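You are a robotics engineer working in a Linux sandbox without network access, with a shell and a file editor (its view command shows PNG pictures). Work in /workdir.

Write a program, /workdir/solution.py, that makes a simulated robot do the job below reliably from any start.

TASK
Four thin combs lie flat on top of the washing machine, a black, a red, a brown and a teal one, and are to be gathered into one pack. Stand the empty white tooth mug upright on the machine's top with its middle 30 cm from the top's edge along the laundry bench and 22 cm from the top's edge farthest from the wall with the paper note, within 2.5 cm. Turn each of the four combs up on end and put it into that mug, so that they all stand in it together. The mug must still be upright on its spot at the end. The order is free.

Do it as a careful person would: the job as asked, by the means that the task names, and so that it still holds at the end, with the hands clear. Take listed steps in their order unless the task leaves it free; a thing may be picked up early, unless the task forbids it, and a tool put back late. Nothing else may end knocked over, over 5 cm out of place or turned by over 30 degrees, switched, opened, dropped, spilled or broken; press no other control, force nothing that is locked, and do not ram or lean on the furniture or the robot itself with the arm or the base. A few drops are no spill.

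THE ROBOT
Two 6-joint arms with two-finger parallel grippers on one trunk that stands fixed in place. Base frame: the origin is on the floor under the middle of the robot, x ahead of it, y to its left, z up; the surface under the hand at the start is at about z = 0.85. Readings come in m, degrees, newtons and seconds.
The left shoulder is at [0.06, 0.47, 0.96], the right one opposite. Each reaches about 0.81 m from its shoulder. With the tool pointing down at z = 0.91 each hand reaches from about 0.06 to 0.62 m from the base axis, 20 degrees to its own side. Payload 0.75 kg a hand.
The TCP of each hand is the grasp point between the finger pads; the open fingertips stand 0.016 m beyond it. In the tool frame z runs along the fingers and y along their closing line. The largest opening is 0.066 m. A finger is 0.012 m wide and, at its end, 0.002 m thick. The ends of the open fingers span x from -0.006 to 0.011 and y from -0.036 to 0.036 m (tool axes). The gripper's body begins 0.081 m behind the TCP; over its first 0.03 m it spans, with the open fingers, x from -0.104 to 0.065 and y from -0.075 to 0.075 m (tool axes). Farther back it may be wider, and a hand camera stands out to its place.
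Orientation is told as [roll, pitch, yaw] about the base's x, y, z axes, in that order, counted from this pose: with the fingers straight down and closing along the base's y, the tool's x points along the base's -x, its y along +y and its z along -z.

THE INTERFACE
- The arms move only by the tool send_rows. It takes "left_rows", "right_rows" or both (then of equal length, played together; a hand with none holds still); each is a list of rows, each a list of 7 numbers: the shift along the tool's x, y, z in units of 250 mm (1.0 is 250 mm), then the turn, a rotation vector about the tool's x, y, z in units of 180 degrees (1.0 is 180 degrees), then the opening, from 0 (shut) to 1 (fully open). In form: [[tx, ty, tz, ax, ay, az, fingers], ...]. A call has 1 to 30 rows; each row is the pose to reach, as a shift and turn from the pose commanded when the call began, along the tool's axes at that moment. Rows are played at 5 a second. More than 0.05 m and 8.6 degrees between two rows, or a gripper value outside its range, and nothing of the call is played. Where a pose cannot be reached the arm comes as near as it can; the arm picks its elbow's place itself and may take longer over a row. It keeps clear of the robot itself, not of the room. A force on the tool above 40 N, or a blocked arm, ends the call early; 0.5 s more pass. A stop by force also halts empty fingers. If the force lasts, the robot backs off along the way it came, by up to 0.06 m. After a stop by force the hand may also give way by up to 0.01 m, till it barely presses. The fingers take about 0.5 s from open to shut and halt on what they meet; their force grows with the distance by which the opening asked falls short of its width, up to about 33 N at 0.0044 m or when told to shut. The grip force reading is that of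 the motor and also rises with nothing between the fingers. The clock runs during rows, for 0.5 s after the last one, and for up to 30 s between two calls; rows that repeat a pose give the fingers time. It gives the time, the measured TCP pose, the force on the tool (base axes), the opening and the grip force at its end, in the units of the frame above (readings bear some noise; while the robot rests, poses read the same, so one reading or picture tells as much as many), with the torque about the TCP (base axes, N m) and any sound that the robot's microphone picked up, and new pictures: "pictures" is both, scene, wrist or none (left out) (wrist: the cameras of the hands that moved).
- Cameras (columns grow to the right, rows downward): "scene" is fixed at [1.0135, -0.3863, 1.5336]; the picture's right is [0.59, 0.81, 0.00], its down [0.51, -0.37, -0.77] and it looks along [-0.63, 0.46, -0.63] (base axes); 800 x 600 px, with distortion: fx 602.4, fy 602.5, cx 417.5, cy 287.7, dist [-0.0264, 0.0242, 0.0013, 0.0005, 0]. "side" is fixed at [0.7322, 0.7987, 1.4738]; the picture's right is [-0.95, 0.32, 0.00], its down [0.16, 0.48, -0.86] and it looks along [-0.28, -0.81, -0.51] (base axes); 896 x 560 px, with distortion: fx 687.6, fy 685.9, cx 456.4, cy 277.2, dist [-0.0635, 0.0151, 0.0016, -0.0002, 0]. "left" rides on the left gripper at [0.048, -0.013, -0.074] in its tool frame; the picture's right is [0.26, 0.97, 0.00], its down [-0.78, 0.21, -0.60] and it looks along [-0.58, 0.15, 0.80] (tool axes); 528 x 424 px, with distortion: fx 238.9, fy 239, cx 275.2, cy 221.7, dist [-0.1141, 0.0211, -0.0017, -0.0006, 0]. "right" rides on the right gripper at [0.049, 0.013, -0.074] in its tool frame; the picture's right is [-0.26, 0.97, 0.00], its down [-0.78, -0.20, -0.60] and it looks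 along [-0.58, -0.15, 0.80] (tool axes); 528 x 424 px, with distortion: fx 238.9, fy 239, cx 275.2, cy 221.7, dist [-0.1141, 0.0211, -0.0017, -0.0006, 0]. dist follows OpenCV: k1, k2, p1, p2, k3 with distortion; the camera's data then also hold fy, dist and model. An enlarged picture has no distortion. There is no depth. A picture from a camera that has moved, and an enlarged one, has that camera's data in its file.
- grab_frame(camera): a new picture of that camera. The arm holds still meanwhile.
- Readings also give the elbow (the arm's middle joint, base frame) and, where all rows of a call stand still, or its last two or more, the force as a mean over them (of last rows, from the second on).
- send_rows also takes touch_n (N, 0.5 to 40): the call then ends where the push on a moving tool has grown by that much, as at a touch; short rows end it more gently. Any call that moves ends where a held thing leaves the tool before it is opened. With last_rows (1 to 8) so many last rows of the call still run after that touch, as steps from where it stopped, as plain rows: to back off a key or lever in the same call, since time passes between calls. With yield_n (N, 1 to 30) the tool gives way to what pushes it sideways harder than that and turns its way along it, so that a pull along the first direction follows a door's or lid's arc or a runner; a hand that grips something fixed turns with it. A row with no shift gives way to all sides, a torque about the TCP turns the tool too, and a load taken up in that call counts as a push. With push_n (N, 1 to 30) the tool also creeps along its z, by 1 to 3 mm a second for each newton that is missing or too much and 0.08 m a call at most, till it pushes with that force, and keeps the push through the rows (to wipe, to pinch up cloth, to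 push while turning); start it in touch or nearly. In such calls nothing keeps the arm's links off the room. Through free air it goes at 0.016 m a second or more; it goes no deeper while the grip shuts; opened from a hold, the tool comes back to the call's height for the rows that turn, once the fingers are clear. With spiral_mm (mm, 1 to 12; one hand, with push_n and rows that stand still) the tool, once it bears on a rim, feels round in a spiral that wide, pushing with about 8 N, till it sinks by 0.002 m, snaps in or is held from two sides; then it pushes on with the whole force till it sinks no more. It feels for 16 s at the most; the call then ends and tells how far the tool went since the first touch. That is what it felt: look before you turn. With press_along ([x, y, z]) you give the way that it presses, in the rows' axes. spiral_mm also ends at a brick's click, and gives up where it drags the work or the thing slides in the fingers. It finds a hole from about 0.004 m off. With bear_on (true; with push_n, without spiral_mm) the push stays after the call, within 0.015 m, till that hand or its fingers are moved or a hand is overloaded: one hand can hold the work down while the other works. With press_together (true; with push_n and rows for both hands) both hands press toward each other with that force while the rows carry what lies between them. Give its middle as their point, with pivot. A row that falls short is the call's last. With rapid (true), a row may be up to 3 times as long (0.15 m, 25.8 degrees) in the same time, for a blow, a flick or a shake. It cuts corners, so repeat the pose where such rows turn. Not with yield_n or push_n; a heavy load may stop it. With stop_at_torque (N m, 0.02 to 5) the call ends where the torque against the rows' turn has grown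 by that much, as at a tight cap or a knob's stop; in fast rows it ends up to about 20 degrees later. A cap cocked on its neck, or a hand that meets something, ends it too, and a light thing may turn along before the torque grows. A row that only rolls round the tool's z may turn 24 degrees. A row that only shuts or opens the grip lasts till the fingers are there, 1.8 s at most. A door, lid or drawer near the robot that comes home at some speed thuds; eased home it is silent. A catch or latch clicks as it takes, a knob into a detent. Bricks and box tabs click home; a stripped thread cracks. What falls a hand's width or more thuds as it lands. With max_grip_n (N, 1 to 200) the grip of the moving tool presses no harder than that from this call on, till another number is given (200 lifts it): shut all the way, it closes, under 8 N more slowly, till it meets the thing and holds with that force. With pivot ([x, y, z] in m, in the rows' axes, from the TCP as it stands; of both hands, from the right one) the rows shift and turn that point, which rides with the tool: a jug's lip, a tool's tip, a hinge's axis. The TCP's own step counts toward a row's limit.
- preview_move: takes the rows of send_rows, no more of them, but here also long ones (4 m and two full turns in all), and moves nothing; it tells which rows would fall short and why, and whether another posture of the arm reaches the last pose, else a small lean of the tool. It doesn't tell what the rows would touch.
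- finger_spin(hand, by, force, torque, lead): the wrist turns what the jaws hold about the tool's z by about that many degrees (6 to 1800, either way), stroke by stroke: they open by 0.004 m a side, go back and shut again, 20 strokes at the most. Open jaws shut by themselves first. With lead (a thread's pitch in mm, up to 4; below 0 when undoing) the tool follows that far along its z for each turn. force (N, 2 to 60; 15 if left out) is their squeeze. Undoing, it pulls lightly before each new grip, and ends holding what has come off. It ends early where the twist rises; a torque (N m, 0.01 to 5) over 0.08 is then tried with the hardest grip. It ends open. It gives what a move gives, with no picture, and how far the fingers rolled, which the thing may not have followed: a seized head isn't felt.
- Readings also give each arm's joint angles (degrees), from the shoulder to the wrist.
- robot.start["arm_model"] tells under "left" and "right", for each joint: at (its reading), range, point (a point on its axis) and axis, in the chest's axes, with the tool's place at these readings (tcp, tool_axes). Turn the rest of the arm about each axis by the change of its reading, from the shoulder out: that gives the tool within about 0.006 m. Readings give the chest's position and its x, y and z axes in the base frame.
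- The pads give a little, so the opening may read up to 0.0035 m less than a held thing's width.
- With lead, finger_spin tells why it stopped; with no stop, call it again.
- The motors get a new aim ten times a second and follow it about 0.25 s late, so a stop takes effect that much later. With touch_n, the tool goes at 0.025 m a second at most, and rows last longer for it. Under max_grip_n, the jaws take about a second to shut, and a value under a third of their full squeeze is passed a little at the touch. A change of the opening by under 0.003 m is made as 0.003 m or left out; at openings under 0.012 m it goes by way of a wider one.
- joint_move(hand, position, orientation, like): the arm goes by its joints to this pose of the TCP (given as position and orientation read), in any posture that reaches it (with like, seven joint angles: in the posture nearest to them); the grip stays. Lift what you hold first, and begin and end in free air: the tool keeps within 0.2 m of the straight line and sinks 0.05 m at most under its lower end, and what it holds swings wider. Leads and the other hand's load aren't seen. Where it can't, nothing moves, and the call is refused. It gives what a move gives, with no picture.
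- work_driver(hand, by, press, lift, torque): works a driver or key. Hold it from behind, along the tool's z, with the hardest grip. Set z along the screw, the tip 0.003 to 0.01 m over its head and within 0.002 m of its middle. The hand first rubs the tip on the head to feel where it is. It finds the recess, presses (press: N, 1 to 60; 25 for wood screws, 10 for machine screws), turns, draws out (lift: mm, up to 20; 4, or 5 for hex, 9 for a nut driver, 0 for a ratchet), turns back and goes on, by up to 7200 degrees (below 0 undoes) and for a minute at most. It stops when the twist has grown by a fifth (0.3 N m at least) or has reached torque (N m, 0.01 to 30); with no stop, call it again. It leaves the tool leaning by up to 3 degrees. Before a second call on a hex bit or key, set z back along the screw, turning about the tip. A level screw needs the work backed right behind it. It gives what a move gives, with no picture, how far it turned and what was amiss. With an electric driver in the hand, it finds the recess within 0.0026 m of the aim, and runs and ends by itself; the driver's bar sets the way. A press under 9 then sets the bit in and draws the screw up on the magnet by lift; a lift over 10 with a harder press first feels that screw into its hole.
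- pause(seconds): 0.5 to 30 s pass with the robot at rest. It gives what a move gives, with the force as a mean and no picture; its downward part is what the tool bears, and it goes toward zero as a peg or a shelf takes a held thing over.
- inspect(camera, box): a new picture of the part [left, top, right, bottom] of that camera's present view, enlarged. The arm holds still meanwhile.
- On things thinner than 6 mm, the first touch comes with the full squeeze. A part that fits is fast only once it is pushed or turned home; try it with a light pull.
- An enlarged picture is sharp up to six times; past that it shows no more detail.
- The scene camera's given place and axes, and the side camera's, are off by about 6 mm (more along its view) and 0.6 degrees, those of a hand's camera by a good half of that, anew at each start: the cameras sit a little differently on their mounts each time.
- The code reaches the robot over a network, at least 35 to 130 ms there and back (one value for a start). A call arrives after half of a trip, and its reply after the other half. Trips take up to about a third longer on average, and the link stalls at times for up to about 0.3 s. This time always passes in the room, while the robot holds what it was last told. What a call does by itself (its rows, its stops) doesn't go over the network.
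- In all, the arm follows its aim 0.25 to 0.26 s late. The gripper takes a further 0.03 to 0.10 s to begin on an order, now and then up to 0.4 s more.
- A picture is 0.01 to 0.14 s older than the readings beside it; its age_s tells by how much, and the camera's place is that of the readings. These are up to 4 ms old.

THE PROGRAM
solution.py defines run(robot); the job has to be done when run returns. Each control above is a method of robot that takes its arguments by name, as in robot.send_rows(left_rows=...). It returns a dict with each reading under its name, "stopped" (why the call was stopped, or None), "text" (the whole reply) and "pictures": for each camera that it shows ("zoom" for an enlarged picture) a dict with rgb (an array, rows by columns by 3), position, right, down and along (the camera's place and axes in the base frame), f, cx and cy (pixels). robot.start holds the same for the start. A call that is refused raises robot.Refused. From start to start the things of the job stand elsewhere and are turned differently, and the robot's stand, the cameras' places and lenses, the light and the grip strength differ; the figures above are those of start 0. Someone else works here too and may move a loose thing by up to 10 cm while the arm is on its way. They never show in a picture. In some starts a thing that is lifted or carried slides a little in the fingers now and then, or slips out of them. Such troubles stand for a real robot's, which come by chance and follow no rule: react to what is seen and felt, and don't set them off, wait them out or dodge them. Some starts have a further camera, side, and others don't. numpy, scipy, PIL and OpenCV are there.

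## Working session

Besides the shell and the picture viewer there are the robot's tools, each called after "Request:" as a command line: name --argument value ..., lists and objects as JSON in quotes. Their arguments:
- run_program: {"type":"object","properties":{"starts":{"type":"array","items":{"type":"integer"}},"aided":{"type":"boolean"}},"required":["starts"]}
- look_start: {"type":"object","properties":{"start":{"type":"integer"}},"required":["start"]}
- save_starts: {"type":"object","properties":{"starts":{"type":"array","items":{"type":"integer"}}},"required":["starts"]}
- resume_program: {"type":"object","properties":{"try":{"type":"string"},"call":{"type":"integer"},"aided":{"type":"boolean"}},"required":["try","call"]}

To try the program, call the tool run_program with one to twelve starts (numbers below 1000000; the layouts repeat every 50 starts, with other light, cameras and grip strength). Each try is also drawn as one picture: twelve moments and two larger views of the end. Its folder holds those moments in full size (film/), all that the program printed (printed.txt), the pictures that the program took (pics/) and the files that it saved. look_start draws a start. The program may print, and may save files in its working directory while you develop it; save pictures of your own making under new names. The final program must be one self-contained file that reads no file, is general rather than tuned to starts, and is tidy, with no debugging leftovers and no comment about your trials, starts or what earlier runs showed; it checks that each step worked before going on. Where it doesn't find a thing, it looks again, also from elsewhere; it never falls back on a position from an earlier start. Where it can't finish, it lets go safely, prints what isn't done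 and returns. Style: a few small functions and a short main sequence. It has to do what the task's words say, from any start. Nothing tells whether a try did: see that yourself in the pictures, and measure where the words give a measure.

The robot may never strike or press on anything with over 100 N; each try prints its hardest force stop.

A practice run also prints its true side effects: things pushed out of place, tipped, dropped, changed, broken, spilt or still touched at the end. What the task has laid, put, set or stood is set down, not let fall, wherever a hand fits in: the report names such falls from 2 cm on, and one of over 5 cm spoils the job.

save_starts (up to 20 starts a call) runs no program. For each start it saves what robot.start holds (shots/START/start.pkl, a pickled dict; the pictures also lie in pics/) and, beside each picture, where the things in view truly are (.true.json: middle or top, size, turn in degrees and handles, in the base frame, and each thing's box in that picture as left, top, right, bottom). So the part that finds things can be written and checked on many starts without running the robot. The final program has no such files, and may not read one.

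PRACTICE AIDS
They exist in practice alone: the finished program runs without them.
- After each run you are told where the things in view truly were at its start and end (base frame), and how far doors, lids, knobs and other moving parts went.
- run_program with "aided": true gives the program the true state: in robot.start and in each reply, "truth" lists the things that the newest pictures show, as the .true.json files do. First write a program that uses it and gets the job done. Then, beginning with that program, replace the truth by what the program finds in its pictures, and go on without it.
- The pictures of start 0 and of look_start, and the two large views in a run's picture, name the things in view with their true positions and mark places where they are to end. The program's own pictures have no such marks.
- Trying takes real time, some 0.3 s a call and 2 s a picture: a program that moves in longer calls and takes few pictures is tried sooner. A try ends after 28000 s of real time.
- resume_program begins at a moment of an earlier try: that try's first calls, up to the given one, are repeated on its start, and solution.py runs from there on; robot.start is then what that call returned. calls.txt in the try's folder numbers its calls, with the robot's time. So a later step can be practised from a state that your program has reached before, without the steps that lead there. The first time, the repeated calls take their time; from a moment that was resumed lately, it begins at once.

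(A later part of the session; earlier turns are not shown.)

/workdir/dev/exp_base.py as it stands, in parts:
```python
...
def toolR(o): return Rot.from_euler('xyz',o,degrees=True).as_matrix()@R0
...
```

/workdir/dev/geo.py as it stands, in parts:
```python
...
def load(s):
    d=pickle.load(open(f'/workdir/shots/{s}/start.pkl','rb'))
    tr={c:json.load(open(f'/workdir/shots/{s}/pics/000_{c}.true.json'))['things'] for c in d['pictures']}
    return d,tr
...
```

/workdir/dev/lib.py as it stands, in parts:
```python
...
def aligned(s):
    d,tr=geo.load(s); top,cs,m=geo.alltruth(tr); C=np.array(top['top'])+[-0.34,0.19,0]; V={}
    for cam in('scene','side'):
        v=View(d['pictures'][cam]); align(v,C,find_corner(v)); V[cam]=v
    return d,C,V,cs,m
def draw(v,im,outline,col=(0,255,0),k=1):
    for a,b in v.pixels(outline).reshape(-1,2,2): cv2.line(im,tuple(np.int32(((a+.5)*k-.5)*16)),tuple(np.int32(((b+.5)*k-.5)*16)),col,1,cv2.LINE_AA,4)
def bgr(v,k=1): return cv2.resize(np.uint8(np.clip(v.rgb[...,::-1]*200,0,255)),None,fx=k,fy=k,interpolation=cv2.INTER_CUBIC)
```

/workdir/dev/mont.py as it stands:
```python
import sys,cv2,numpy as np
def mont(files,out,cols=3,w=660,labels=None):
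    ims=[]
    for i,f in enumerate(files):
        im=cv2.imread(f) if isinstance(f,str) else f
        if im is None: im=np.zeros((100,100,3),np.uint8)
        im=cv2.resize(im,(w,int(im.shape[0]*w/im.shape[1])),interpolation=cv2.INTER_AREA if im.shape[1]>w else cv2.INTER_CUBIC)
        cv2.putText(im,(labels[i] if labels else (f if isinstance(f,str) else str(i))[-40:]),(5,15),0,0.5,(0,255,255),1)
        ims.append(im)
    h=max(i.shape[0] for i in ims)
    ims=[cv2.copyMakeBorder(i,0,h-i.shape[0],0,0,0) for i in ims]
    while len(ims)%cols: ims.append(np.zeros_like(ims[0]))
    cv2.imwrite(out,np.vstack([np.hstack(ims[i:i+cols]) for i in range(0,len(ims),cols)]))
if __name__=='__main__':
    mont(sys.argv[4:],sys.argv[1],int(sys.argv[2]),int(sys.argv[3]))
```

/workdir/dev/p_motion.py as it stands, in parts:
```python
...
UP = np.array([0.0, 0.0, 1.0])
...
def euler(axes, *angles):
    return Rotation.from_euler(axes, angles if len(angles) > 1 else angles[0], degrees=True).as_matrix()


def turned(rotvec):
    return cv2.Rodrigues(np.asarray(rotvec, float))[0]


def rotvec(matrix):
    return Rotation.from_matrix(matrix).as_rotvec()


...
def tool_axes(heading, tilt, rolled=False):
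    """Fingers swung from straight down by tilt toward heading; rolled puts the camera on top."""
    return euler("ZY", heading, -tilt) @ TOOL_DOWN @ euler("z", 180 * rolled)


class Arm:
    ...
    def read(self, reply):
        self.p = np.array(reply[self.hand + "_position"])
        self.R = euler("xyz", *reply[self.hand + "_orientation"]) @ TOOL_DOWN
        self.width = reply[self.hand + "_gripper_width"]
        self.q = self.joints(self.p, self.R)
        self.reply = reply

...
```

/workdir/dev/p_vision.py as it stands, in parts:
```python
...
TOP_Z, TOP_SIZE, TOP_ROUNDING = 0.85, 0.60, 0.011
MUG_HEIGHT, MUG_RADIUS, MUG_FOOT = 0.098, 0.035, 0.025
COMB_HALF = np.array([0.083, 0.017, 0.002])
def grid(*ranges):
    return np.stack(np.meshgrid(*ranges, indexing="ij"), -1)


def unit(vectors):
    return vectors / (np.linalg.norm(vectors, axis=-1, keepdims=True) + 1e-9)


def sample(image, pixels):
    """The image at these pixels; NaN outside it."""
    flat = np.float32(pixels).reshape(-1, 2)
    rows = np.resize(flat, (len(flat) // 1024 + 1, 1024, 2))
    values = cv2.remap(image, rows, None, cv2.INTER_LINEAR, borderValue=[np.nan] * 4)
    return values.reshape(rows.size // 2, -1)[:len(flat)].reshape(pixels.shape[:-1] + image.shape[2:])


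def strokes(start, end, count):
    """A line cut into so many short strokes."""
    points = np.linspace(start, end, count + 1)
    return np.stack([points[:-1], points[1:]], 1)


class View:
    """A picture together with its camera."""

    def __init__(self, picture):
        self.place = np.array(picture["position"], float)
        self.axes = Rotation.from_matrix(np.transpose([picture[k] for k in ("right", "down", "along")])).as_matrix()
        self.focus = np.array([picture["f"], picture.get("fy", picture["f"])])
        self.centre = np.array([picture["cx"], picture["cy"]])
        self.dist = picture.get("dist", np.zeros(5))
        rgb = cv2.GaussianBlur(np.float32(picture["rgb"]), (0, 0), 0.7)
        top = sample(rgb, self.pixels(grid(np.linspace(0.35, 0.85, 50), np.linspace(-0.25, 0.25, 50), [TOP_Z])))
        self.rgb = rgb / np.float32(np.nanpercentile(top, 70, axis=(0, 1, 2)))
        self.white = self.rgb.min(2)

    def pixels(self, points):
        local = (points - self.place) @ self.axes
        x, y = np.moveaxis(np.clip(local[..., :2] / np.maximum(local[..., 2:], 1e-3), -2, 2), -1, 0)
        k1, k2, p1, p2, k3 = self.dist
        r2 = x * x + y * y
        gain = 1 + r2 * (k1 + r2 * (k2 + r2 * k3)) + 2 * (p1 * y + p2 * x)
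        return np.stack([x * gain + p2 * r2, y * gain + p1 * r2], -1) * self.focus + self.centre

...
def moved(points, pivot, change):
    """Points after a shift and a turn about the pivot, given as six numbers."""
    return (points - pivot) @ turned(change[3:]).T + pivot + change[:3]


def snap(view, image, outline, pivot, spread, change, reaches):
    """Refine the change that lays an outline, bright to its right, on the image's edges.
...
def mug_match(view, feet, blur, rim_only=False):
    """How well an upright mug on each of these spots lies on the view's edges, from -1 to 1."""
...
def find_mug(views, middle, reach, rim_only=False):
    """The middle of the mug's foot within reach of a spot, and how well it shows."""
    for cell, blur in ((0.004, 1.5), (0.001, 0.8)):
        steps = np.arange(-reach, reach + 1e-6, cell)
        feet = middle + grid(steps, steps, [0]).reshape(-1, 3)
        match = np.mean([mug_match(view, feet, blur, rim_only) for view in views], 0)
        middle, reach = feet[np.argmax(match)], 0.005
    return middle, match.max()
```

View /workdir/view/a.png

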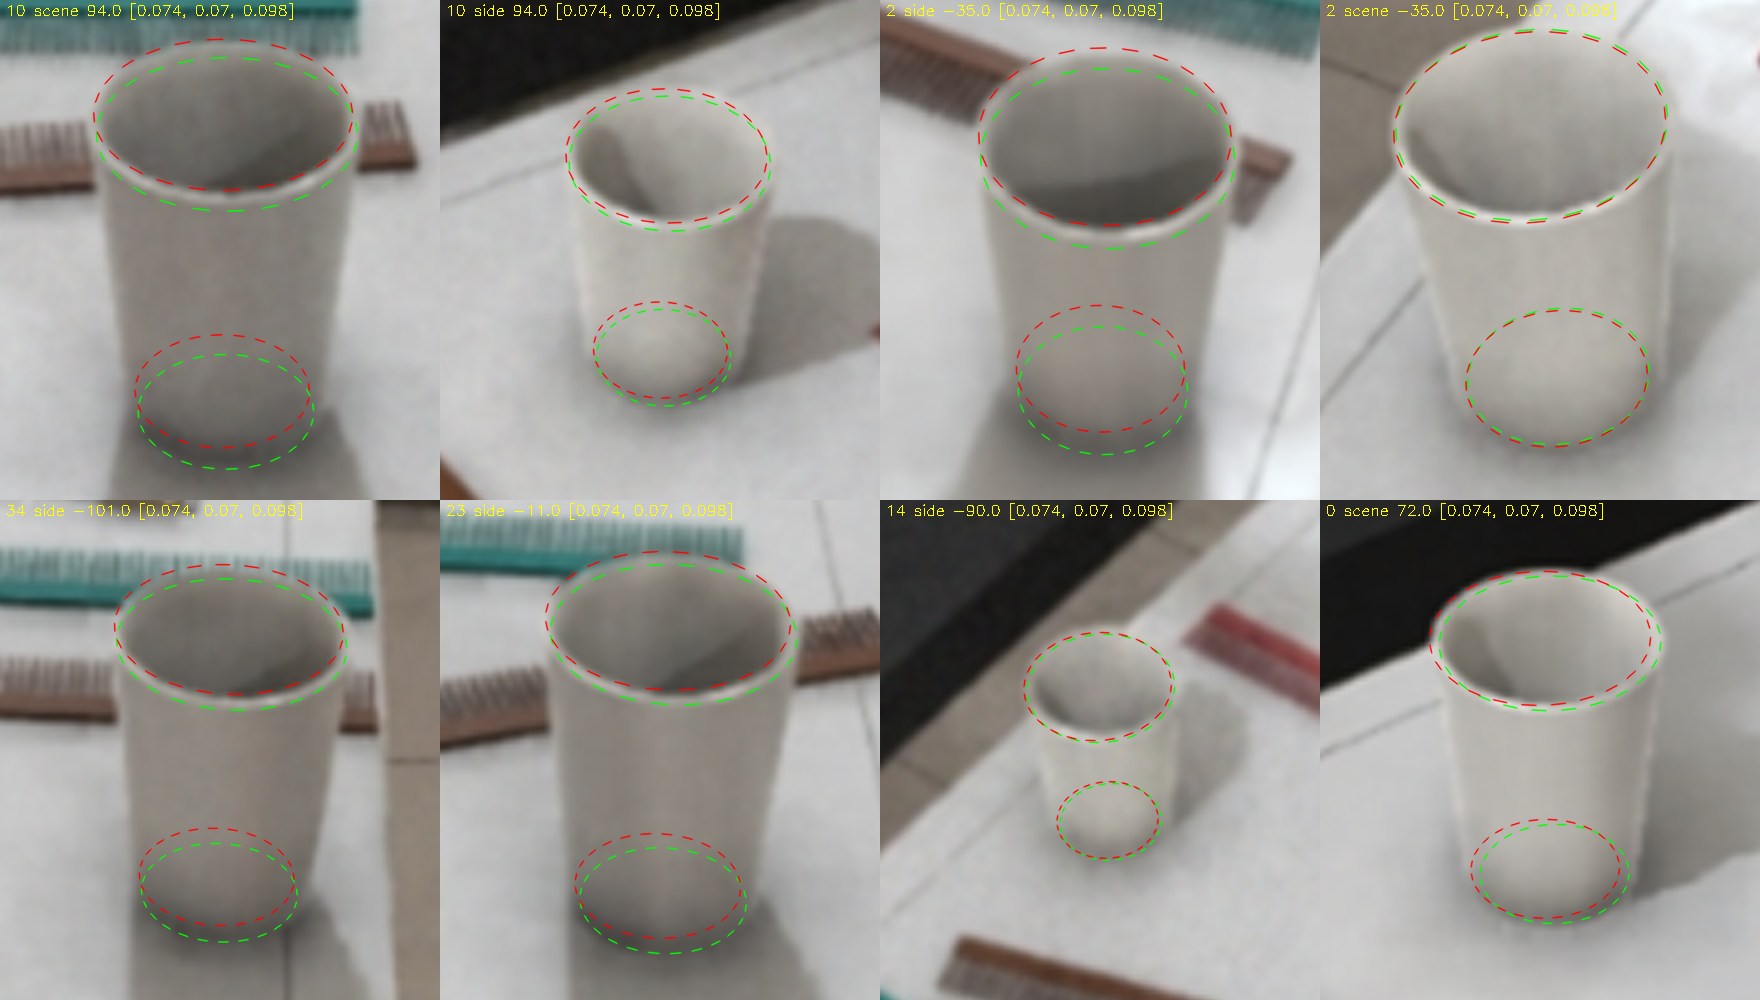

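```bash
cd /workdir/dev; cat > t_mug2.py <<'E'
import lib
from lib import *
D=[]
for s in range(50):
    d,C,V,cs,m=aligned(s); M=np.array(m['centre']); M[2]=0.85
    for cam,v in V.items(): D.append((v,M))
for H,R,F,b in [(0.096,0.035,0.028,0.8),(0.096,0.035,0.028,1.5),(0.096,0.036,0.029,1.5),(0.095,0.035,0.029,1.5),(0.096,0.0345,0.029,2),(0.095,0.036,0.03,1.2)]:
    lib.MUG_HEIGHT,lib.MUG_RADIUS,lib.MUG_FOOT=H,R,F; E=[]
    for v,M in D:
        st=np.arange(-0.012,0.0121,0.001); feet=M+grid(st,st,[0]).reshape(-1,3); mm=mug_match(v,feet,b); c=feet[mm.argmax()]
        E.append([*(c-M)[:2]*1000,(c-M)@unit((v.place-M)*[1,1,0])*1000,mm.max()])
    E=np.array(E); print(H,R,F,b,E.mean(0),E.std(0),abs(E).max(0)[:3],E[:,3].min())
E
python3 t_mug2.py
```

```text
0.096 0.035 0.028 0.8 [-0.16   1.54   0.372  0.815] [1.629 2.26  2.6   0.04 ] [4.    8.    8.502] 0.6614107965472156
0.096 0.035 0.028 1.5 [-0.04   1.63   1.394  0.798] [1.691 2.532 2.669 0.041] [4.    7.    7.524] 0.6362271850568261
0.096 0.036 0.029 1.5 [-0.32   1.86   0.891  0.785] [1.624 2.337 2.77  0.045] [4.    7.    7.454] 0.6289079411323752
0.095 0.035 0.029 1.5 [-0.49   1.72   0.379  0.796] [1.473 2.14  2.618 0.042] [4.    6.    6.555] 0.6388943806855616
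0.096 0.0345 0.029 2 [0.08  1.76  2.057 0.774] [1.753 2.899 2.751 0.046] [4.    8.    8.502] 0.5972211502070842
0.095 0.036 0.03 1.2 [-0.78   1.71  -0.659  0.794] [1.474 2.104 2.497 0.043] [4.    6.    5.758] 0.6503905473556172
```

```bash
cd /workdir/dev; sed -i 's/MUG_HEIGHT, MUG_RADIUS, MUG_FOOT = .*/MUG_HEIGHT, MUG_RADIUS, MUG_FOOT = 0.095, 0.0355, 0.029/; s/(0.001, 0.8))/(0.001, 1.2))/' p_vision.py
cat >> p_vision.py <<'E'


def comb_spots(view, corner):
    """Comb-shaped dark patches on the top, the clearest first: (clearness, middle, heading, colour)."""
    cell = 0.002
    steps = np.arange(-0.42, 0.42, cell)
    middle = corner + [TOP_SIZE / 2, -TOP_SIZE / 2, 2 * COMB_HALF[2]]
    offsets = grid(steps, steps, [0])[:, :, 0]
    flat = sample(np.minimum(view.white, 1), view.pixels(middle + offsets))
    long, wide = np.int32(COMB_HALF[:2] / cell)
    spots = []
    for heading in range(0, 180, 3):
        places = offsets @ euler("z", heading).T
        image = sample(flat, (places[..., 1::-1] - steps[0]) / cell)
        match = 0
        for axis, half, blur, weight in ((0, long, (2 * wide, 1), 0.15), (1, wide, (1, 2 * long), 0.35)):
            step = np.nan_to_num(np.tanh((np.roll(image, -2, axis) - np.roll(image, 2, axis)) / 0.25))
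            step = cv2.blur(step, blur)
            match = match + weight * (np.roll(step, -half, axis) - np.roll(step, half, axis))
        match[(abs(places).max(2) > TOP_SIZE / 2 - 0.008) | (match < cv2.dilate(match, np.ones((15, 15))))] = 0
        spots += [(match[i, j], middle + places[i, j], heading) for i, j in np.argwhere(match > 0.3)]
    kept = []
    for match, place, heading in sorted(spots, key=lambda spot: -spot[0]):
        body = place + grid(np.linspace(-0.07, 0.07, 15), np.linspace(-0.012, 0.012, 7), [0]).reshape(-1, 3) @ euler("z", heading).T
        if all(np.linalg.norm(body - other[1], axis=1).min() > 0.015 for other in kept):
            colours = sample(view.rgb, view.pixels(body))
            kept.append((match, place, heading, np.nanmean(colours[colours.min(1) <= np.nanmedian(colours.min(1))], 0)))
    return kept
E
cat > t_comb.py <<'E'
from lib import *
E=[];F=[]
for s in range(50):
    d,C,V,cs,m=aligned(s)
    for cam,v in V.items():
        t=time.time(); sp=comb_spots(v,C); t=time.time()-t
        used=set()
        for k,c in enumerate(cs):
            dd=[np.linalg.norm((x[1]-c['centre'])[:2]) for x in sp]; j=int(np.argmin(dd))
            if dd[j]<0.03: used.add(j); E.append([s,cam=='side',k,sp[j][0],dd[j]*1000,(sp[j][2]-c['yaw']+90)%180-90,*sp[j][3]])
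            else: E.append([s,cam=='side',k,0,99,0,0,0,0])
        F+=[[s,cam=='side',x[0],*(x[1]-C)[:2],x[2],*x[3]] for j,x in enumerate(sp) if j not in used]
E=np.array(E);F=np.array(F); np.savez('comb.npz',E=E,F=F); print(t)
print(E[np.argsort(E[:,3])[:30]]); print(F[np.argsort(-F[:,2])[:20]]); print(E[E[:,3]>0.6][:,4:6].std(0),abs(E[E[:,3]>0.6][:,4:6]).max(0))
E
python3 t_comb.py
```

```text
0.6617486476898193
[[41.     1.     1.     0.467  7.797 -1.     0.588  0.526  0.491]
 [32.     0.     1.     0.509  8.293  1.     0.543  0.465  0.43 ]
 [27.     1.     1.     0.509  6.304  0.     0.498  0.462  0.436]
 [34.     1.     1.     0.538  8.062  0.     0.52   0.45   0.415]
 [11.     1.     1.     0.551  6.325  0.     0.554  0.509  0.481]
 [42.     1.     1.     0.557  7.616 -2.     0.546  0.481  0.452]
 [16.     1.     1.     0.561  6.843 -2.     0.532  0.434  0.398]
 [ 1.     1.     1.     0.568  3.172  8.     0.48   0.432  0.402]
 [ 9.     1.     1.     0.571  7.248  0.     0.468  0.407  0.375]
 [43.     1.     1.     0.573  7.553  0.     0.428  0.343  0.302]
 [23.     1.     1.     0.577  5.732  0.     0.463  0.4    0.364]
 [33.     1.     1.     0.58  11.115 -8.     0.429  0.38   0.353]
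 [17.     1.     1.     0.592  2.697  6.     0.468  0.383  0.343]
 [24.     1.     1.     0.598  5.385  0.     0.627  0.561  0.536]
 [29.     1.     1.     0.598  6.325  0.     0.514  0.428  0.387]
 [44.     0.     2.     0.605  3.761 -1.     0.621  0.347  0.352]
 [34.     1.     0.     0.614  8.062  0.     0.423  0.579  0.56 ]
 [10.     0.     1.     0.618  7.861  0.     0.477  0.422  0.388]
 [10.     0.     3.     0.622  5.302  0.     0.521  0.515  0.519]
 [15.     1.     1.     0.622  6.996  1.     0.466  0.389  0.351]
 [22.     1.     1.     0.624  6.403  0.     0.508  0.428  0.393]
 [14.     1.     3.     0.635  3.835 -1.     0.466  0.464  0.467]
 [38.     1.     1.     0.635 11.593 -6.     0.481  0.405  0.371]
 [ 0.     1.     1.     0.638 22.804  1.     0.449  0.357  0.318]
 [ 3.     0.     1.     0.652  4.14   3.     0.574  0.504  0.476]
 [ 2.     1.     1.     0.653  5.121  2.     0.456  0.384  0.351]
 [31.     1.     1.     0.654  5.385  0.     0.534  0.442  0.405]
 [44.     1.     1.     0.655  6.97   0.     0.483  0.423  0.394]
 [32.     1.     3.     0.661  2.837  0.     0.266  0.259  0.256]
 [ 7.     1.     1.     0.667  4.123  0.     0.491  0.399  0.354]]
[[  4.      0.      0.611   0.416  -0.284   0.      0.516   0.502   0.485]
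 [ 17.      0.      0.596   0.416  -0.282   0.      0.56    0.546   0.528]
 [ 43.      0.      0.567   0.417  -0.282 177.      0.543   0.535   0.525]
 [ 35.      1.      0.556   0.416  -0.278   0.      0.536   0.528   0.515]
 [ 31.      0.      0.547   0.418  -0.284   0.      0.562   0.55    0.532]
 [ 25.      1.      0.545   0.418  -0.28    0.      0.573   0.557   0.539]
 [ 30.      0.      0.543   0.415  -0.286 177.      0.597   0.583   0.564]
 [ 11.      0.      0.54    0.417  -0.282 177.      0.547   0.538   0.525]
 [ 47.      1.      0.537   0.041  -0.544  27.      0.15    0.128   0.119]
 [  9.      0.      0.535   0.417  -0.286 177.      0.581   0.569   0.558]
 [  6.      1.      0.534   0.415  -0.286 177.      0.562   0.551   0.538]
 [  2.      0.      0.526   0.417  -0.284 177.      0.546   0.54    0.532]
 [ 26.      1.      0.525   0.435  -0.253 165.      0.337   0.33    0.32 ]
 [ 36.      1.      0.523   0.417  -0.284 177.      0.581   0.57    0.557]
 [ 26.      0.      0.521   0.415  -0.286 177.      0.574   0.564   0.549]
 [ 22.      0.      0.518   0.417  -0.282 177.      0.512   0.5     0.489]
 [ 14.      0.      0.517   0.415  -0.286 177.      0.574   0.561   0.546]
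 [  3.      1.      0.516   0.535  -0.02  105.      0.444   0.423   0.395]
 [ 38.      0.      0.516   0.419  -0.282 177.      0.502   0.493   0.486]
 [ 18.      0.      0.514   0.42   -0.278   0.      0.488   0.475   0.461]]
[1.988 0.974] [22.804  6.   ]
```

```bash
cd /workdir/dev; python3 - <<'E'
s=open('p_vision.py').read()
s=s.replace('''        match = 0
        for axis''','''        match = cv2.blur(np.nan_to_num(np.clip((image - 0.7) / 0.2, 0, 1)), (2 * wide - 3, 2 * long - 3)) * -0.8
        for axis''')
open('p_vision.py','w').write(s)
E
python3 t_comb.py | cut -c1-80 | sed -n '1,16p;32,44p;52p'; python3 - <<'E'
import numpy as np
np.set_printoptions(precision=3,suppress=True,linewidth=170)
z=np.load('/workdir/dev/comb.npz');E=z['E'];F=z['F']
E=E[E[:,3]>0]
for k in range(4):
    c=E[E[:,2]==k][:,6:]; dark=1-c.min(1); a=(c[:,0]-c[:,1])/dark; b=(c[:,1]-c[:,2])/dark
    print(k,np.percentile(a,[0,2,50,98,100]),np.percentile(b,[0,2,50,98,100]),np.percentile(E[E[:,2]==k][:,3],[0,2,10,50]))
print(F[:,2].max(), len(F))
E
```

```text
0.6861357688903809
[[41.     1.     1.     0.395  7.797 -1.     0.588  0.526  0.491]
 [10.     0.     3.     0.435  5.302  0.     0.521  0.515  0.519]
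 [32.     0.     1.     0.482  2.812 -8.     0.526  0.455  0.419]
 [17.     0.     2.     0.499  1.295 -3.     0.678  0.329  0.333]
 [27.     1.     1.     0.5    6.304  0.     0.498  0.462  0.436]
 [11.     1.     1.     0.525  5.087  3.     0.572  0.526  0.498]
 [34.     1.     1.     0.529  8.062  0.     0.52   0.45   0.415]
 [26.     1.     1.     0.539  4.274  0.     0.654  0.588  0.571]
 [23.     1.     3.     0.54   7.28   0.     0.586  0.585  0.592]
 [42.     1.     1.     0.55   7.616 -2.     0.546  0.481  0.452]
 [16.     1.     1.     0.555  6.843 -2.     0.532  0.434  0.398]
 [ 1.     1.     1.     0.557  3.172  8.     0.48   0.432  0.402]
 [ 9.     1.     1.     0.558  7.248  0.     0.468  0.407  0.375]
 [43.     1.     1.     0.562  7.553  0.     0.428  0.343  0.302]
 [44.     0.     2.     0.563  3.761 -1.     0.621  0.347  0.352]
[[  3.      1.      0.516   0.535  -0.02  105.      0.444   0.423   0.395]
 [ 47.      1.      0.514   0.041  -0.544  27.      0.15    0.128   0.119]
 [ 12.      1.      0.513   0.552  -0.072  93.      0.421   0.403   0.38 ]
 [  4.      0.      0.505   0.416  -0.284   0.      0.516   0.502   0.485]
 [ 26.      0.      0.487   0.415  -0.286 177.      0.574   0.564   0.549]
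 [  7.      1.      0.486   0.022  -0.452  87.      0.15    0.14    0.128]
 [ 26.      1.      0.483   0.435  -0.253 165.      0.337   0.33    0.32 ]
 [  6.      1.      0.482   0.415  -0.286 177.      0.562   0.551   0.538]
 [ 36.      1.      0.48    0.415  -0.284 177.      0.591   0.58    0.567]
 [ 14.      0.      0.475   0.415  -0.286 177.      0.574   0.561   0.546]
 [ 49.      0.      0.474   0.415  -0.286 177.      0.551   0.535   0.517]
 [ 43.      0.      0.473   0.417  -0.282 177.      0.543   0.535   0.525]
 [ 15.      0.      0.469   0.55   -0.077  96.      0.421   0.405   0.383]
[1.745 0.967] [11.593  6.   ]
0 [-0.538 -0.527 -0.455 -0.326 -0.27 ] [0.007 0.009 0.015 0.024 0.034] [0.61  0.701 0.816 0.973]
1 [0.064 0.081 0.145 0.199 0.209] [0.036 0.04  0.069 0.097 0.105] [0.395 0.5   0.562 0.941]
2 [0.342 0.373 0.476 0.64  0.647] [-0.017 -0.014 -0.006  0.003  0.004] [0.499 0.577 0.774 0.933]
3 [-0.014 -0.01   0.003  0.018  0.037] [-0.016 -0.014 -0.001  0.008  0.01 ] [0.435 0.583 0.729 0.908]
0.5162056088447571 403
```

```bash
cd /workdir/dev; python3 - <<'E'
s=open('p_vision.py').read()
s=s.replace('''        match = cv2.blur(np.nan_to_num(np.clip((image - 0.7) / 0.2, 0, 1)), (2 * wide - 3, 2 * long - 3)) * -0.8
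''','''        match = 0
''')
s+='''

def comb_outline(view, middle, axes, spine=0):
    """The silhouette of a comb that has its spine on the left (1) or right (-1), or on no known side."""
    ends = COMB_HALF * np.array([[-1, -1, 0], [1, -1, 0], [1, 1, 0], [-1, 1, 0], [-1, -1, 0]])
    outline = []
    for a, b, count in zip(ends, ends[1:], (20, 14, 20, 14)):
        side = strokes(a, b, count)[1:-1]
        teeth = (side[..., 1].mean(1, keepdims=True) * spine < 0.006)
        facing = ((view.place - middle) @ axes - a) @ np.cross(b - a, UP) > 0
        side[..., 2] = np.where(teeth, TEETH_HALF, COMB_HALF[2] - 0.0003) * (-1 if facing else 1)
        side[..., 0] *= 1 - teeth * TEETH_INSET / COMB_HALF[0]
        outline.append(side)
    return middle + np.vstack(outline) @ axes.T


TEETH_HALF, TEETH_INSET = 0.0013, 0.0004


def fit_comb(view, middle, axes, pivot, spread):
    """The pose of a comb that lies about there, and the share of its outline that shows.

    The spread tells how far it may be shifted and turned about the pivot."""
    random = np.random.default_rng(0)
    outline = comb_outline(view, middle, axes)[::2] - pivot
    change, cover = np.zeros(6), np.diag(spread ** 2)
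    for reach in (9, 8, 7, 6, 5, 4, 3, 3):
        tries = random.multivariate_normal(change, cover, 2500)
        turns = Rotation.from_rotvec(tries[:, 3:]).as_matrix()
        middles, normals = view.normals(np.einsum("tij,nej->tnei", turns, outline) + (pivot + tries[:, :3])[:, None, None])
        steps = sample(view.white, middles + reach * normals) - sample(view.white, middles - reach * normals)
        match = np.nan_to_num(np.tanh(steps / 0.3)).mean(1) - 0.008 * ((tries / spread) ** 2).sum(1)
        best = tries[np.argsort(-match)[:40]]
        change, cover = best.mean(0), 2 * np.cov(best.T)
    rough = moved(middle, pivot, change), turned(change[3:]) @ axes
    lines = rough[0] + grid(np.linspace(-0.075, 0, 90), [0.011, -0.011], [0.002])[:, :, 0] @ rough[1].T
    left, right = np.nanmean(abs(np.diff(sample(view.rgb, view.pixels(lines)), axis=0)), axis=(0, 2))
    spine = 1 if left < right else -1
    outline = (comb_outline(view, *rough, spine) - rough[0]) @ turned(change[3:]) + middle
    change, share = snap(view, view.white, outline, pivot, spread, change, (5, 3, 2, 2))
    return moved(middle, pivot, change), turned(change[3:]) @ axes, share, spine
'''
open('p_vision.py','w').write(s)
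E
cat > t_fit.py <<'E'
from lib import *
ims=[];lab=[]
for run in sys.argv[1:]:
    L=pickle.load(open(f'../runs/{run}/log.pkl','rb'))
    for tag,h,r in L:
        if tag not in('hover','low') or h not in r['pictures']: continue
        p=np.array(r[h+'_position']); R=geo.toolR(r[h+'_orientation']); v=View(r['pictures'][h])
        cs=[t for t in r['truth'] if t['name']=='comb']; 
        if not cs: continue
        t=min(cs,key=lambda t:np.linalg.norm(t['centre']-p-R[:,2]*0.1))
        hd=np.degrees(np.arctan2(R[1,2],R[0,2])); yaw=hd+(t['yaw']-hd+90)%180-90; c=np.array(t['centre']); A=euler('z',yaw)
        t0=time.time(); m,ax,q,sp=fit_comb(v,c+[0.008,-0.008,0],euler('z',yaw+2),p,np.r_[0.012,0.012,0.005,np.radians([3,3,4])]); t0=time.time()-t0
        E=ax@A.T; tip=p+R[:,2]*0.016; true_tip=c+E.T@(tip-m)
        print(run[4:],tag,h[0],'yaw %4.0f'%yaw,'share %.2f'%q,sp,'rot(true-read, comb axes)',np.degrees(A.T@rotvec(E.T)).round(1),'tip err',(A.T@(true_tip-tip)*1000).round(1))
        im=bgr(v,2); draw(v,im,comb_outline(v,m,ax,sp),(0,255,0),2); ims.append(im[:560,250:850]); lab.append(f'{run} {tag} {q:.2f}')
print(t0); mont(ims[:24],'../view/a.png',6,320,lab)
E
python3 t_fit.py 007_start5 007_start0 007_start10
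```

```text
start5 hover l yaw  -10 share 1.00 -1 rot(true-read, comb axes) [-2.7  1.6  3.6] tip err [-1.1  3.5 -0.8]
start5 low l yaw  -10 share 1.00 -1 rot(true-read, comb axes) [-2.9  1.5  3.9] tip err [-1.3  3.9 -0.9]
start5 hover l yaw    5 share 1.00 1 rot(true-read, comb axes) [-1.9  1.7  3.9] tip err [-0.9  2.5 -1.3]
start5 low l yaw    5 share 1.00 1 rot(true-read, comb axes) [-2.2  1.5  4.1] tip err [-1.1  3.6 -1.9]
start5 hover r yaw    7 share 1.00 1 rot(true-read, comb axes) [ 1.   0.2 -0.9] tip err [-0.5 -1.4 -1.4]
start5 low r yaw    7 share 1.00 1 rot(true-read, comb axes) [ 0.7  0.2 -1.1] tip err [-0.7 -1.3 -2.1]
start5 hover r yaw   -3 share 0.99 1 rot(true-read, comb axes) [ 0.3  0.2 -0.8] tip err [-0.6 -0.6 -1.8]
start5 low r yaw   -3 share 1.00 1 rot(true-read, comb axes) [ 0.4  0.3 -1. ] tip err [-0.7 -1.5 -1.8]
start0 hover l yaw  -23 share 1.00 1 rot(true-read, comb axes) [-2.6  1.7  3.4] tip err [-1.5  9.4  2.9]
start0 low l yaw  -23 share 1.00 1 rot(true-read, comb axes) [-1.7  1.4  3.5] tip err [-1.   8.4  3.1]
start0 hover l yaw   -2 share 0.98 -1 rot(true-read, comb axes) [-1.4  1.7  3.8] tip err [0.6 7.7 4.1]
start0 low l yaw   -2 share 1.00 -1 rot(true-read, comb axes) [-2.1  1.7  4.1] tip err [-0.1  9.1  3. ]
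start0 hover r yaw   -1 share 1.00 -1 rot(true-read, comb axes) [-1.4  1.2 -2.2] tip err [-0.  -6.1  1.4]
start0 low r yaw   -1 share 1.00 -1 rot(true-read, comb axes) [-0.6  1.3 -2.2] tip err [-0.8 -7.6  2. ]
start0 hover r yaw    0 share 1.00 1 rot(true-read, comb axes) [-0.2  1.6 -2.7] tip err [-1.6 -6.5  3.8]
start0 low r yaw    0 share 1.00 1 rot(true-read, comb axes) [-0.1  1.5 -2.7] tip err [-1.5 -7.1  2.2]
start10 hover l yaw    5 share 1.00 1 rot(true-read, comb axes) [-3.2  1.6  2.8] tip err [-6.9  4.2  5.3]
start10 low l yaw    5 share 1.00 1 rot(true-read, comb axes) [-3.4  1.5  2.7] tip err [-7.7  6.   2.5]
start10 hover l yaw   -9 share 0.93 -1 rot(true-read, comb axes) [-4.1  0.4  3.4] tip err [-6.9  2.5  5.7]
start10 low l yaw   -9 share 0.98 -1 rot(true-read, comb axes) [-3.9  0.2  3.9] tip err [-7.8  3.7  5.3]
start10 hover r yaw    6 share 0.99 1 rot(true-read, comb axes) [-5.  -1.3  3.5] tip err [ 8.5 -2.3  4.8]
start10 low r yaw    6 share 1.00 1 rot(true-read, comb axes) [-5.2 -1.1  3.7] tip err [ 8.  -1.7  2.6]
start10 hover r yaw   -0 share 0.92 -1 rot(true-read, comb axes) [-5.3 -1.3  4.5] tip err [ 9.1 -2.   6. ]
start10 low r yaw    0 share 1.00 -1 rot(true-read, comb axes) [-5.2 -1.2  4.9] tip err [ 8.6 -1.5  3.6]
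0.22560572624206543
```

View /workdir/view/a.png

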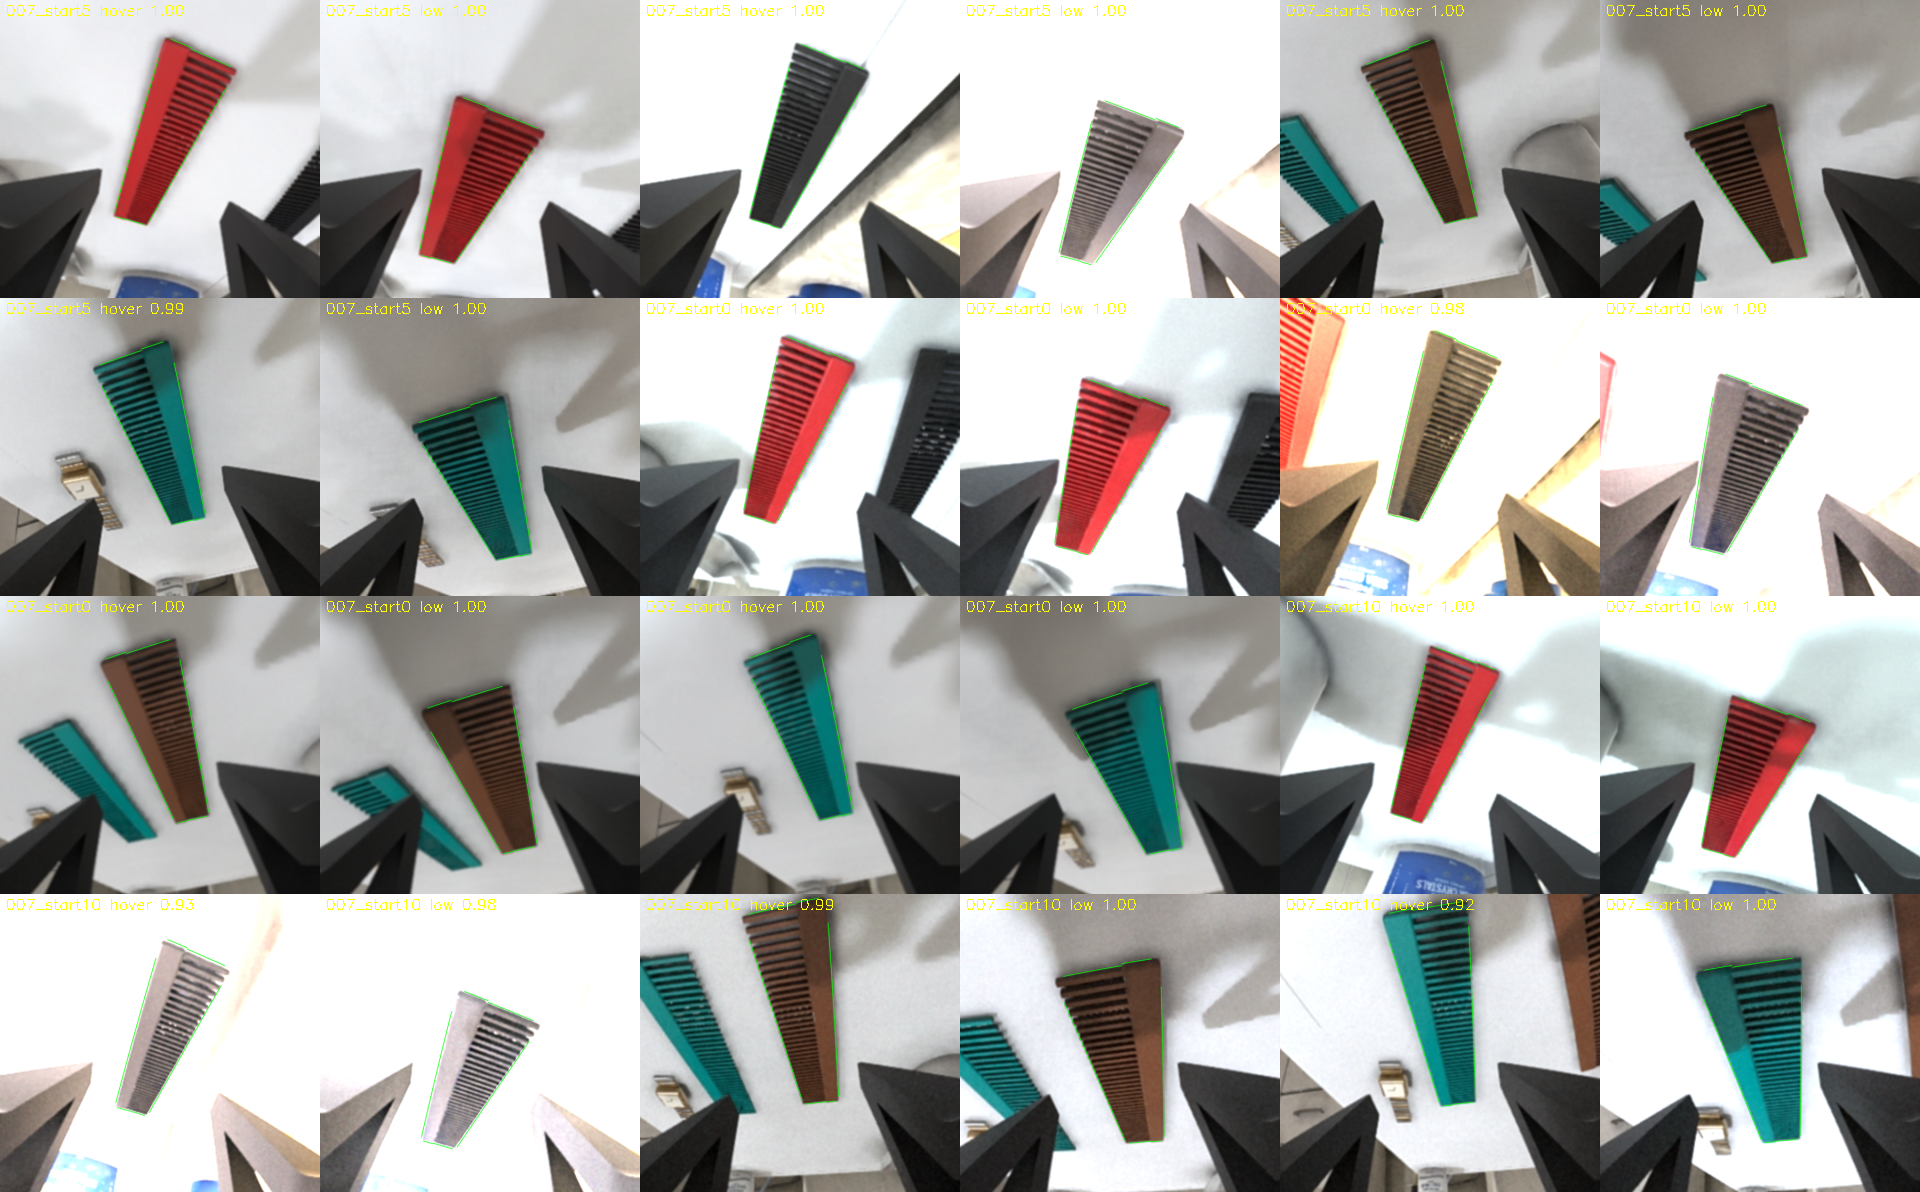

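```bash
cd /workdir/dev; python3 - <<'E'
s=open('p_vision.py').read()
s=s.replace('''    def __init__(self, picture):''','''    def __init__(self, picture):''').replace('''        top = sample(rgb, self.pixels(grid(np.linspace(0.35, 0.85, 50), np.linspace(-0.25, 0.25, 50), [TOP_Z])))
        self.rgb = rgb / np.float32(np.nanpercentile(top, 70, axis=(0, 1, 2)))
''','''        steps = np.linspace(-0.2, 0.2, 60)
        top = sample(rgb, self.pixels(grid(around[0] + steps, around[1] + steps, [TOP_Z]).reshape(-1, 3)))
        self.rgb = rgb / np.median(top[top.min(1) >= 0.65 * np.nanpercentile(top.min(1), 95)], 0)
''').replace("def __init__(self, picture):","def __init__(self, picture, around=(0.55, 0)):")
open('p_vision.py','w').write(s)
E
cat > t_hand.py <<'E'
from lib import *
ims=[];lab=[]
a=np.radians(strokes(0,360,48))[::2]; ring=np.stack([np.cos(a),np.sin(a),0*a],-1)
for run in sys.argv[1:]:
    L=pickle.load(open(f'../runs/{run}/log.pkl','rb'))
    for tag,h,r in L:
        if tag not in('roll','view','over','aimed','back') or h not in r['pictures']: continue
        p=np.array(r[h+'_position']); R=geo.toolR(r[h+'_orientation']); v=View(r['pictures'][h],p)
        if r[h+'_gripper_width']<0.02: continue
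        Rp=tool_axes(0,30); c=p+R@Rp.T@np.array([0.063,0,-0.016]); A=R@Rp.T
        im=bgr(v,2); out=f'{run[4:]} {tag} {h[0]}'
        if tag!='back':
            m,ax,q,sp=fit_comb(v,c,A,p+R[:,2]*0.015,np.r_[0.005,0.005,0.005,np.radians([4,4,4])])
            tip=m+ax[:,0]*0.083
            out+=f' share {q:.2f} tip in tool {((tip-p)@R*1000).round(1)} rot {np.degrees(rotvec(A.T@ax)).round(1)}'
            draw(v,im,comb_outline(v,m,ax,sp),(0,255,0),2)
        mg=[t for t in r['truth'] if t['name']=='tooth mug']
        if mg and tag in('over','aimed','back') and mg[0]['tilt']<5:
            M=np.array(mg[0]['centre']); M[2]=0.85; f,q=find_mug([v],M,0.04,True); draw(v,im,f+ring*MUG_RADIUS+UP*MUG_HEIGHT,(0,255,255),2)
            out+=f' mug {q:.2f} {((f-M)[:2]*1000).round()}'
        print(out); ims.append(im[200:700,280:780]); lab.append(f'{run} {tag}')
mont(ims[:35],'../view/a.png',7,280,lab)
E
python3 t_hand.py 007_start5 007_start0 007_start10
```

```text
start5 roll l share 0.93 tip in tool [-118.    -0.2   96.2] rot [ 1.2  3.2 -0.6]
start5 view l share 0.94 tip in tool [-118.5   -0.5   96.5] rot [ 1.2  3.  -0.6]
start5 over l share 0.60 tip in tool [-134.4   -1.2   79.2] rot [ 1.6 -6.9 -0.9] mug 0.51 [ 6. -0.]
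start5 aimed l share 0.51 tip in tool [-136.7   -4.6   74.9] rot [-0.4 -9.  -2.5] mug 0.52 [ 3. -1.]
start5 back l mug 0.70 [ 4. -7.]
start5 roll l share 0.95 tip in tool [-120.     1.3   96.1] rot [-0.1  2.8  0.2]
start5 view l share 0.89 tip in tool [-120.1    1.4   96.2] rot [-0.1  2.9  0.2]
start5 over l share 0.52 tip in tool [-132.1    1.5   81. ] rot [-0.6 -4.8  0.3] mug 0.63 [ 5. -1.]
start5 aimed l share 0.57 tip in tool [-131.8  -11.9   75. ] rot [-4.7 -5.8 -4.8] mug 0.56 [ 6. -2.]
start5 back l mug 0.72 [ 3. -5.]
start5 roll r share 0.91 tip in tool [-122.2    2.3   86.6] rot [-0.  -0.5  0.9]
start5 view r share 0.86 tip in tool [-121.8    2.2   86.5] rot [-0.3 -0.4  0.7]
start5 over r share 0.61 tip in tool [-128.9    7.2   79.6] rot [ 1.1 -5.   3.2] mug 0.52 [ 2. -2.]
start5 aimed r share 0.66 tip in tool [-136.1   14.2   66.1] rot [  5.4 -11.1   6.9] mug 0.54 [ 5. -5.]
start5 back r mug 0.78 [ 8. -0.]
start5 roll r share 0.95 tip in tool [-119.     3.5   87.1] rot [-0.2  0.3  1.4]
start5 view r share 0.94 tip in tool [-118.7    3.3   87.2] rot [0.9 0.4 1.4]
start5 over r share 0.58 tip in tool [-130.4   14.1   72.2] rot [ 5.4 -7.6  6.6] mug 0.58 [6. 1.]
start5 aimed r share 0.59 tip in tool [-126.9   14.2   69.2] rot [ 3.9 -6.4  5.5] mug 0.56 [6. 1.]
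start5 back r mug 0.82 [ 6. -1.]
start0 roll r share 0.48 tip in tool [-115.6  -23.3   96.1] rot [ -4.8   1.4 -11.5]
start0 view r share 0.91 tip in tool [-116.5   -0.8   98.7] rot [0.1 2.5 0.4]
start0 over r share 0.80 tip in tool [-116.7   -0.9   98. ] rot [0.2 2.4 0.2] mug 0.57 [-4. -9.]
start0 aimed r share 0.85 tip in tool [-116.2   -0.7   98.4] rot [0.3 2.4 0.3] mug 0.57 [-13. -17.]
start0 back r mug 0.36 [24. -5.]
start0 roll r share 0.91 tip in tool [-117.4    6.    89.5] rot [-0.6 -0.8  3.1]
start0 view r share 0.89 tip in tool [-117.1    6.    89.6] rot [-0.3 -0.8  3. ]
start0 over r share 0.43 tip in tool [-125.3   -1.5   63.1] rot [-6.5 -8.5 -1.8] mug 0.62 [3. 2.]
start0 aimed r share 0.89 tip in tool [-118.8    5.1   86.7] rot [-1.  -2.2  2.7] mug 0.42 [ 29. -16.]
start0 back r mug 0.81 [ 5. 20.]
start10 roll l share 0.96 tip in tool [-123.6  -11.9   92.5] rot [ 2.7 -1.  -3.6]
start10 view l share 0.95 tip in tool [-123.6  -11.9   92.3] rot [ 2.9 -1.  -3.5]
start10 over l share 0.60 tip in tool [-129.1  -11.5   85.3] rot [ 2.4 -4.6 -3.3] mug 0.66 [14.  4.]
start10 aimed l share 0.55 tip in tool [-137.6  -11.4   70.7] rot [  2.6 -11.6  -2.9] mug 0.60 [21.  8.]
start10 back l mug 0.77 [10. -1.]
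start10 roll l share 0.94 tip in tool [-121.9   -0.4   98.4] rot [3.4 2.4 0.7]
start10 view l share 0.88 tip in tool [-122.2   -0.5   98.3] rot [3.3 2.4 0.7]
start10 over l share 0.53 tip in tool [-115.8  -12.4   79.4] rot [ 0.8  2.  -2.3] mug 0.51 [14.  3.]
start10 aimed l share 0.50 tip in tool [-129.9   -6.3   72.2] rot [ 4.  -5.2  0.4] mug 0.64 [15. 13.]
start10 back l mug 0.74 [12. -2.]
start10 roll r share 0.89 tip in tool [-107.6   -6.9   87.3] rot [ 0.7  1.8 -2.5]
start10 view r share 0.89 tip in tool [-108.    -6.6   87.4] rot [ 0.7  1.8 -2.4]
start10 over r share 0.65 tip in tool [-105.1   -6.8   84.3] rot [ 1.   2.8 -2.3] mug 0.58 [-1. 17.]
start10 aimed r share 0.54 tip in tool [-114.1  -27.4   74.5] rot [-10.   -2.9 -11.2] mug 0.75 [-6. 27.]
start10 back r
start10 roll r share 0.96 tip in tool [-106.7   -6.    87.3] rot [ 3.8  1.9 -2.2]
start10 view r share 0.88 tip in tool [-106.9   -6.1   87. ] rot [ 4.2  1.8 -2.2]
start10 over r share 0.96 tip in tool [-106.5   -6.1   87. ] rot [ 4.1  1.9 -2.2]
start10 aimed r share 0.96 tip in tool [-106.6   -5.9   87.2] rot [ 3.9  1.8 -2.2]
start10 back r
```

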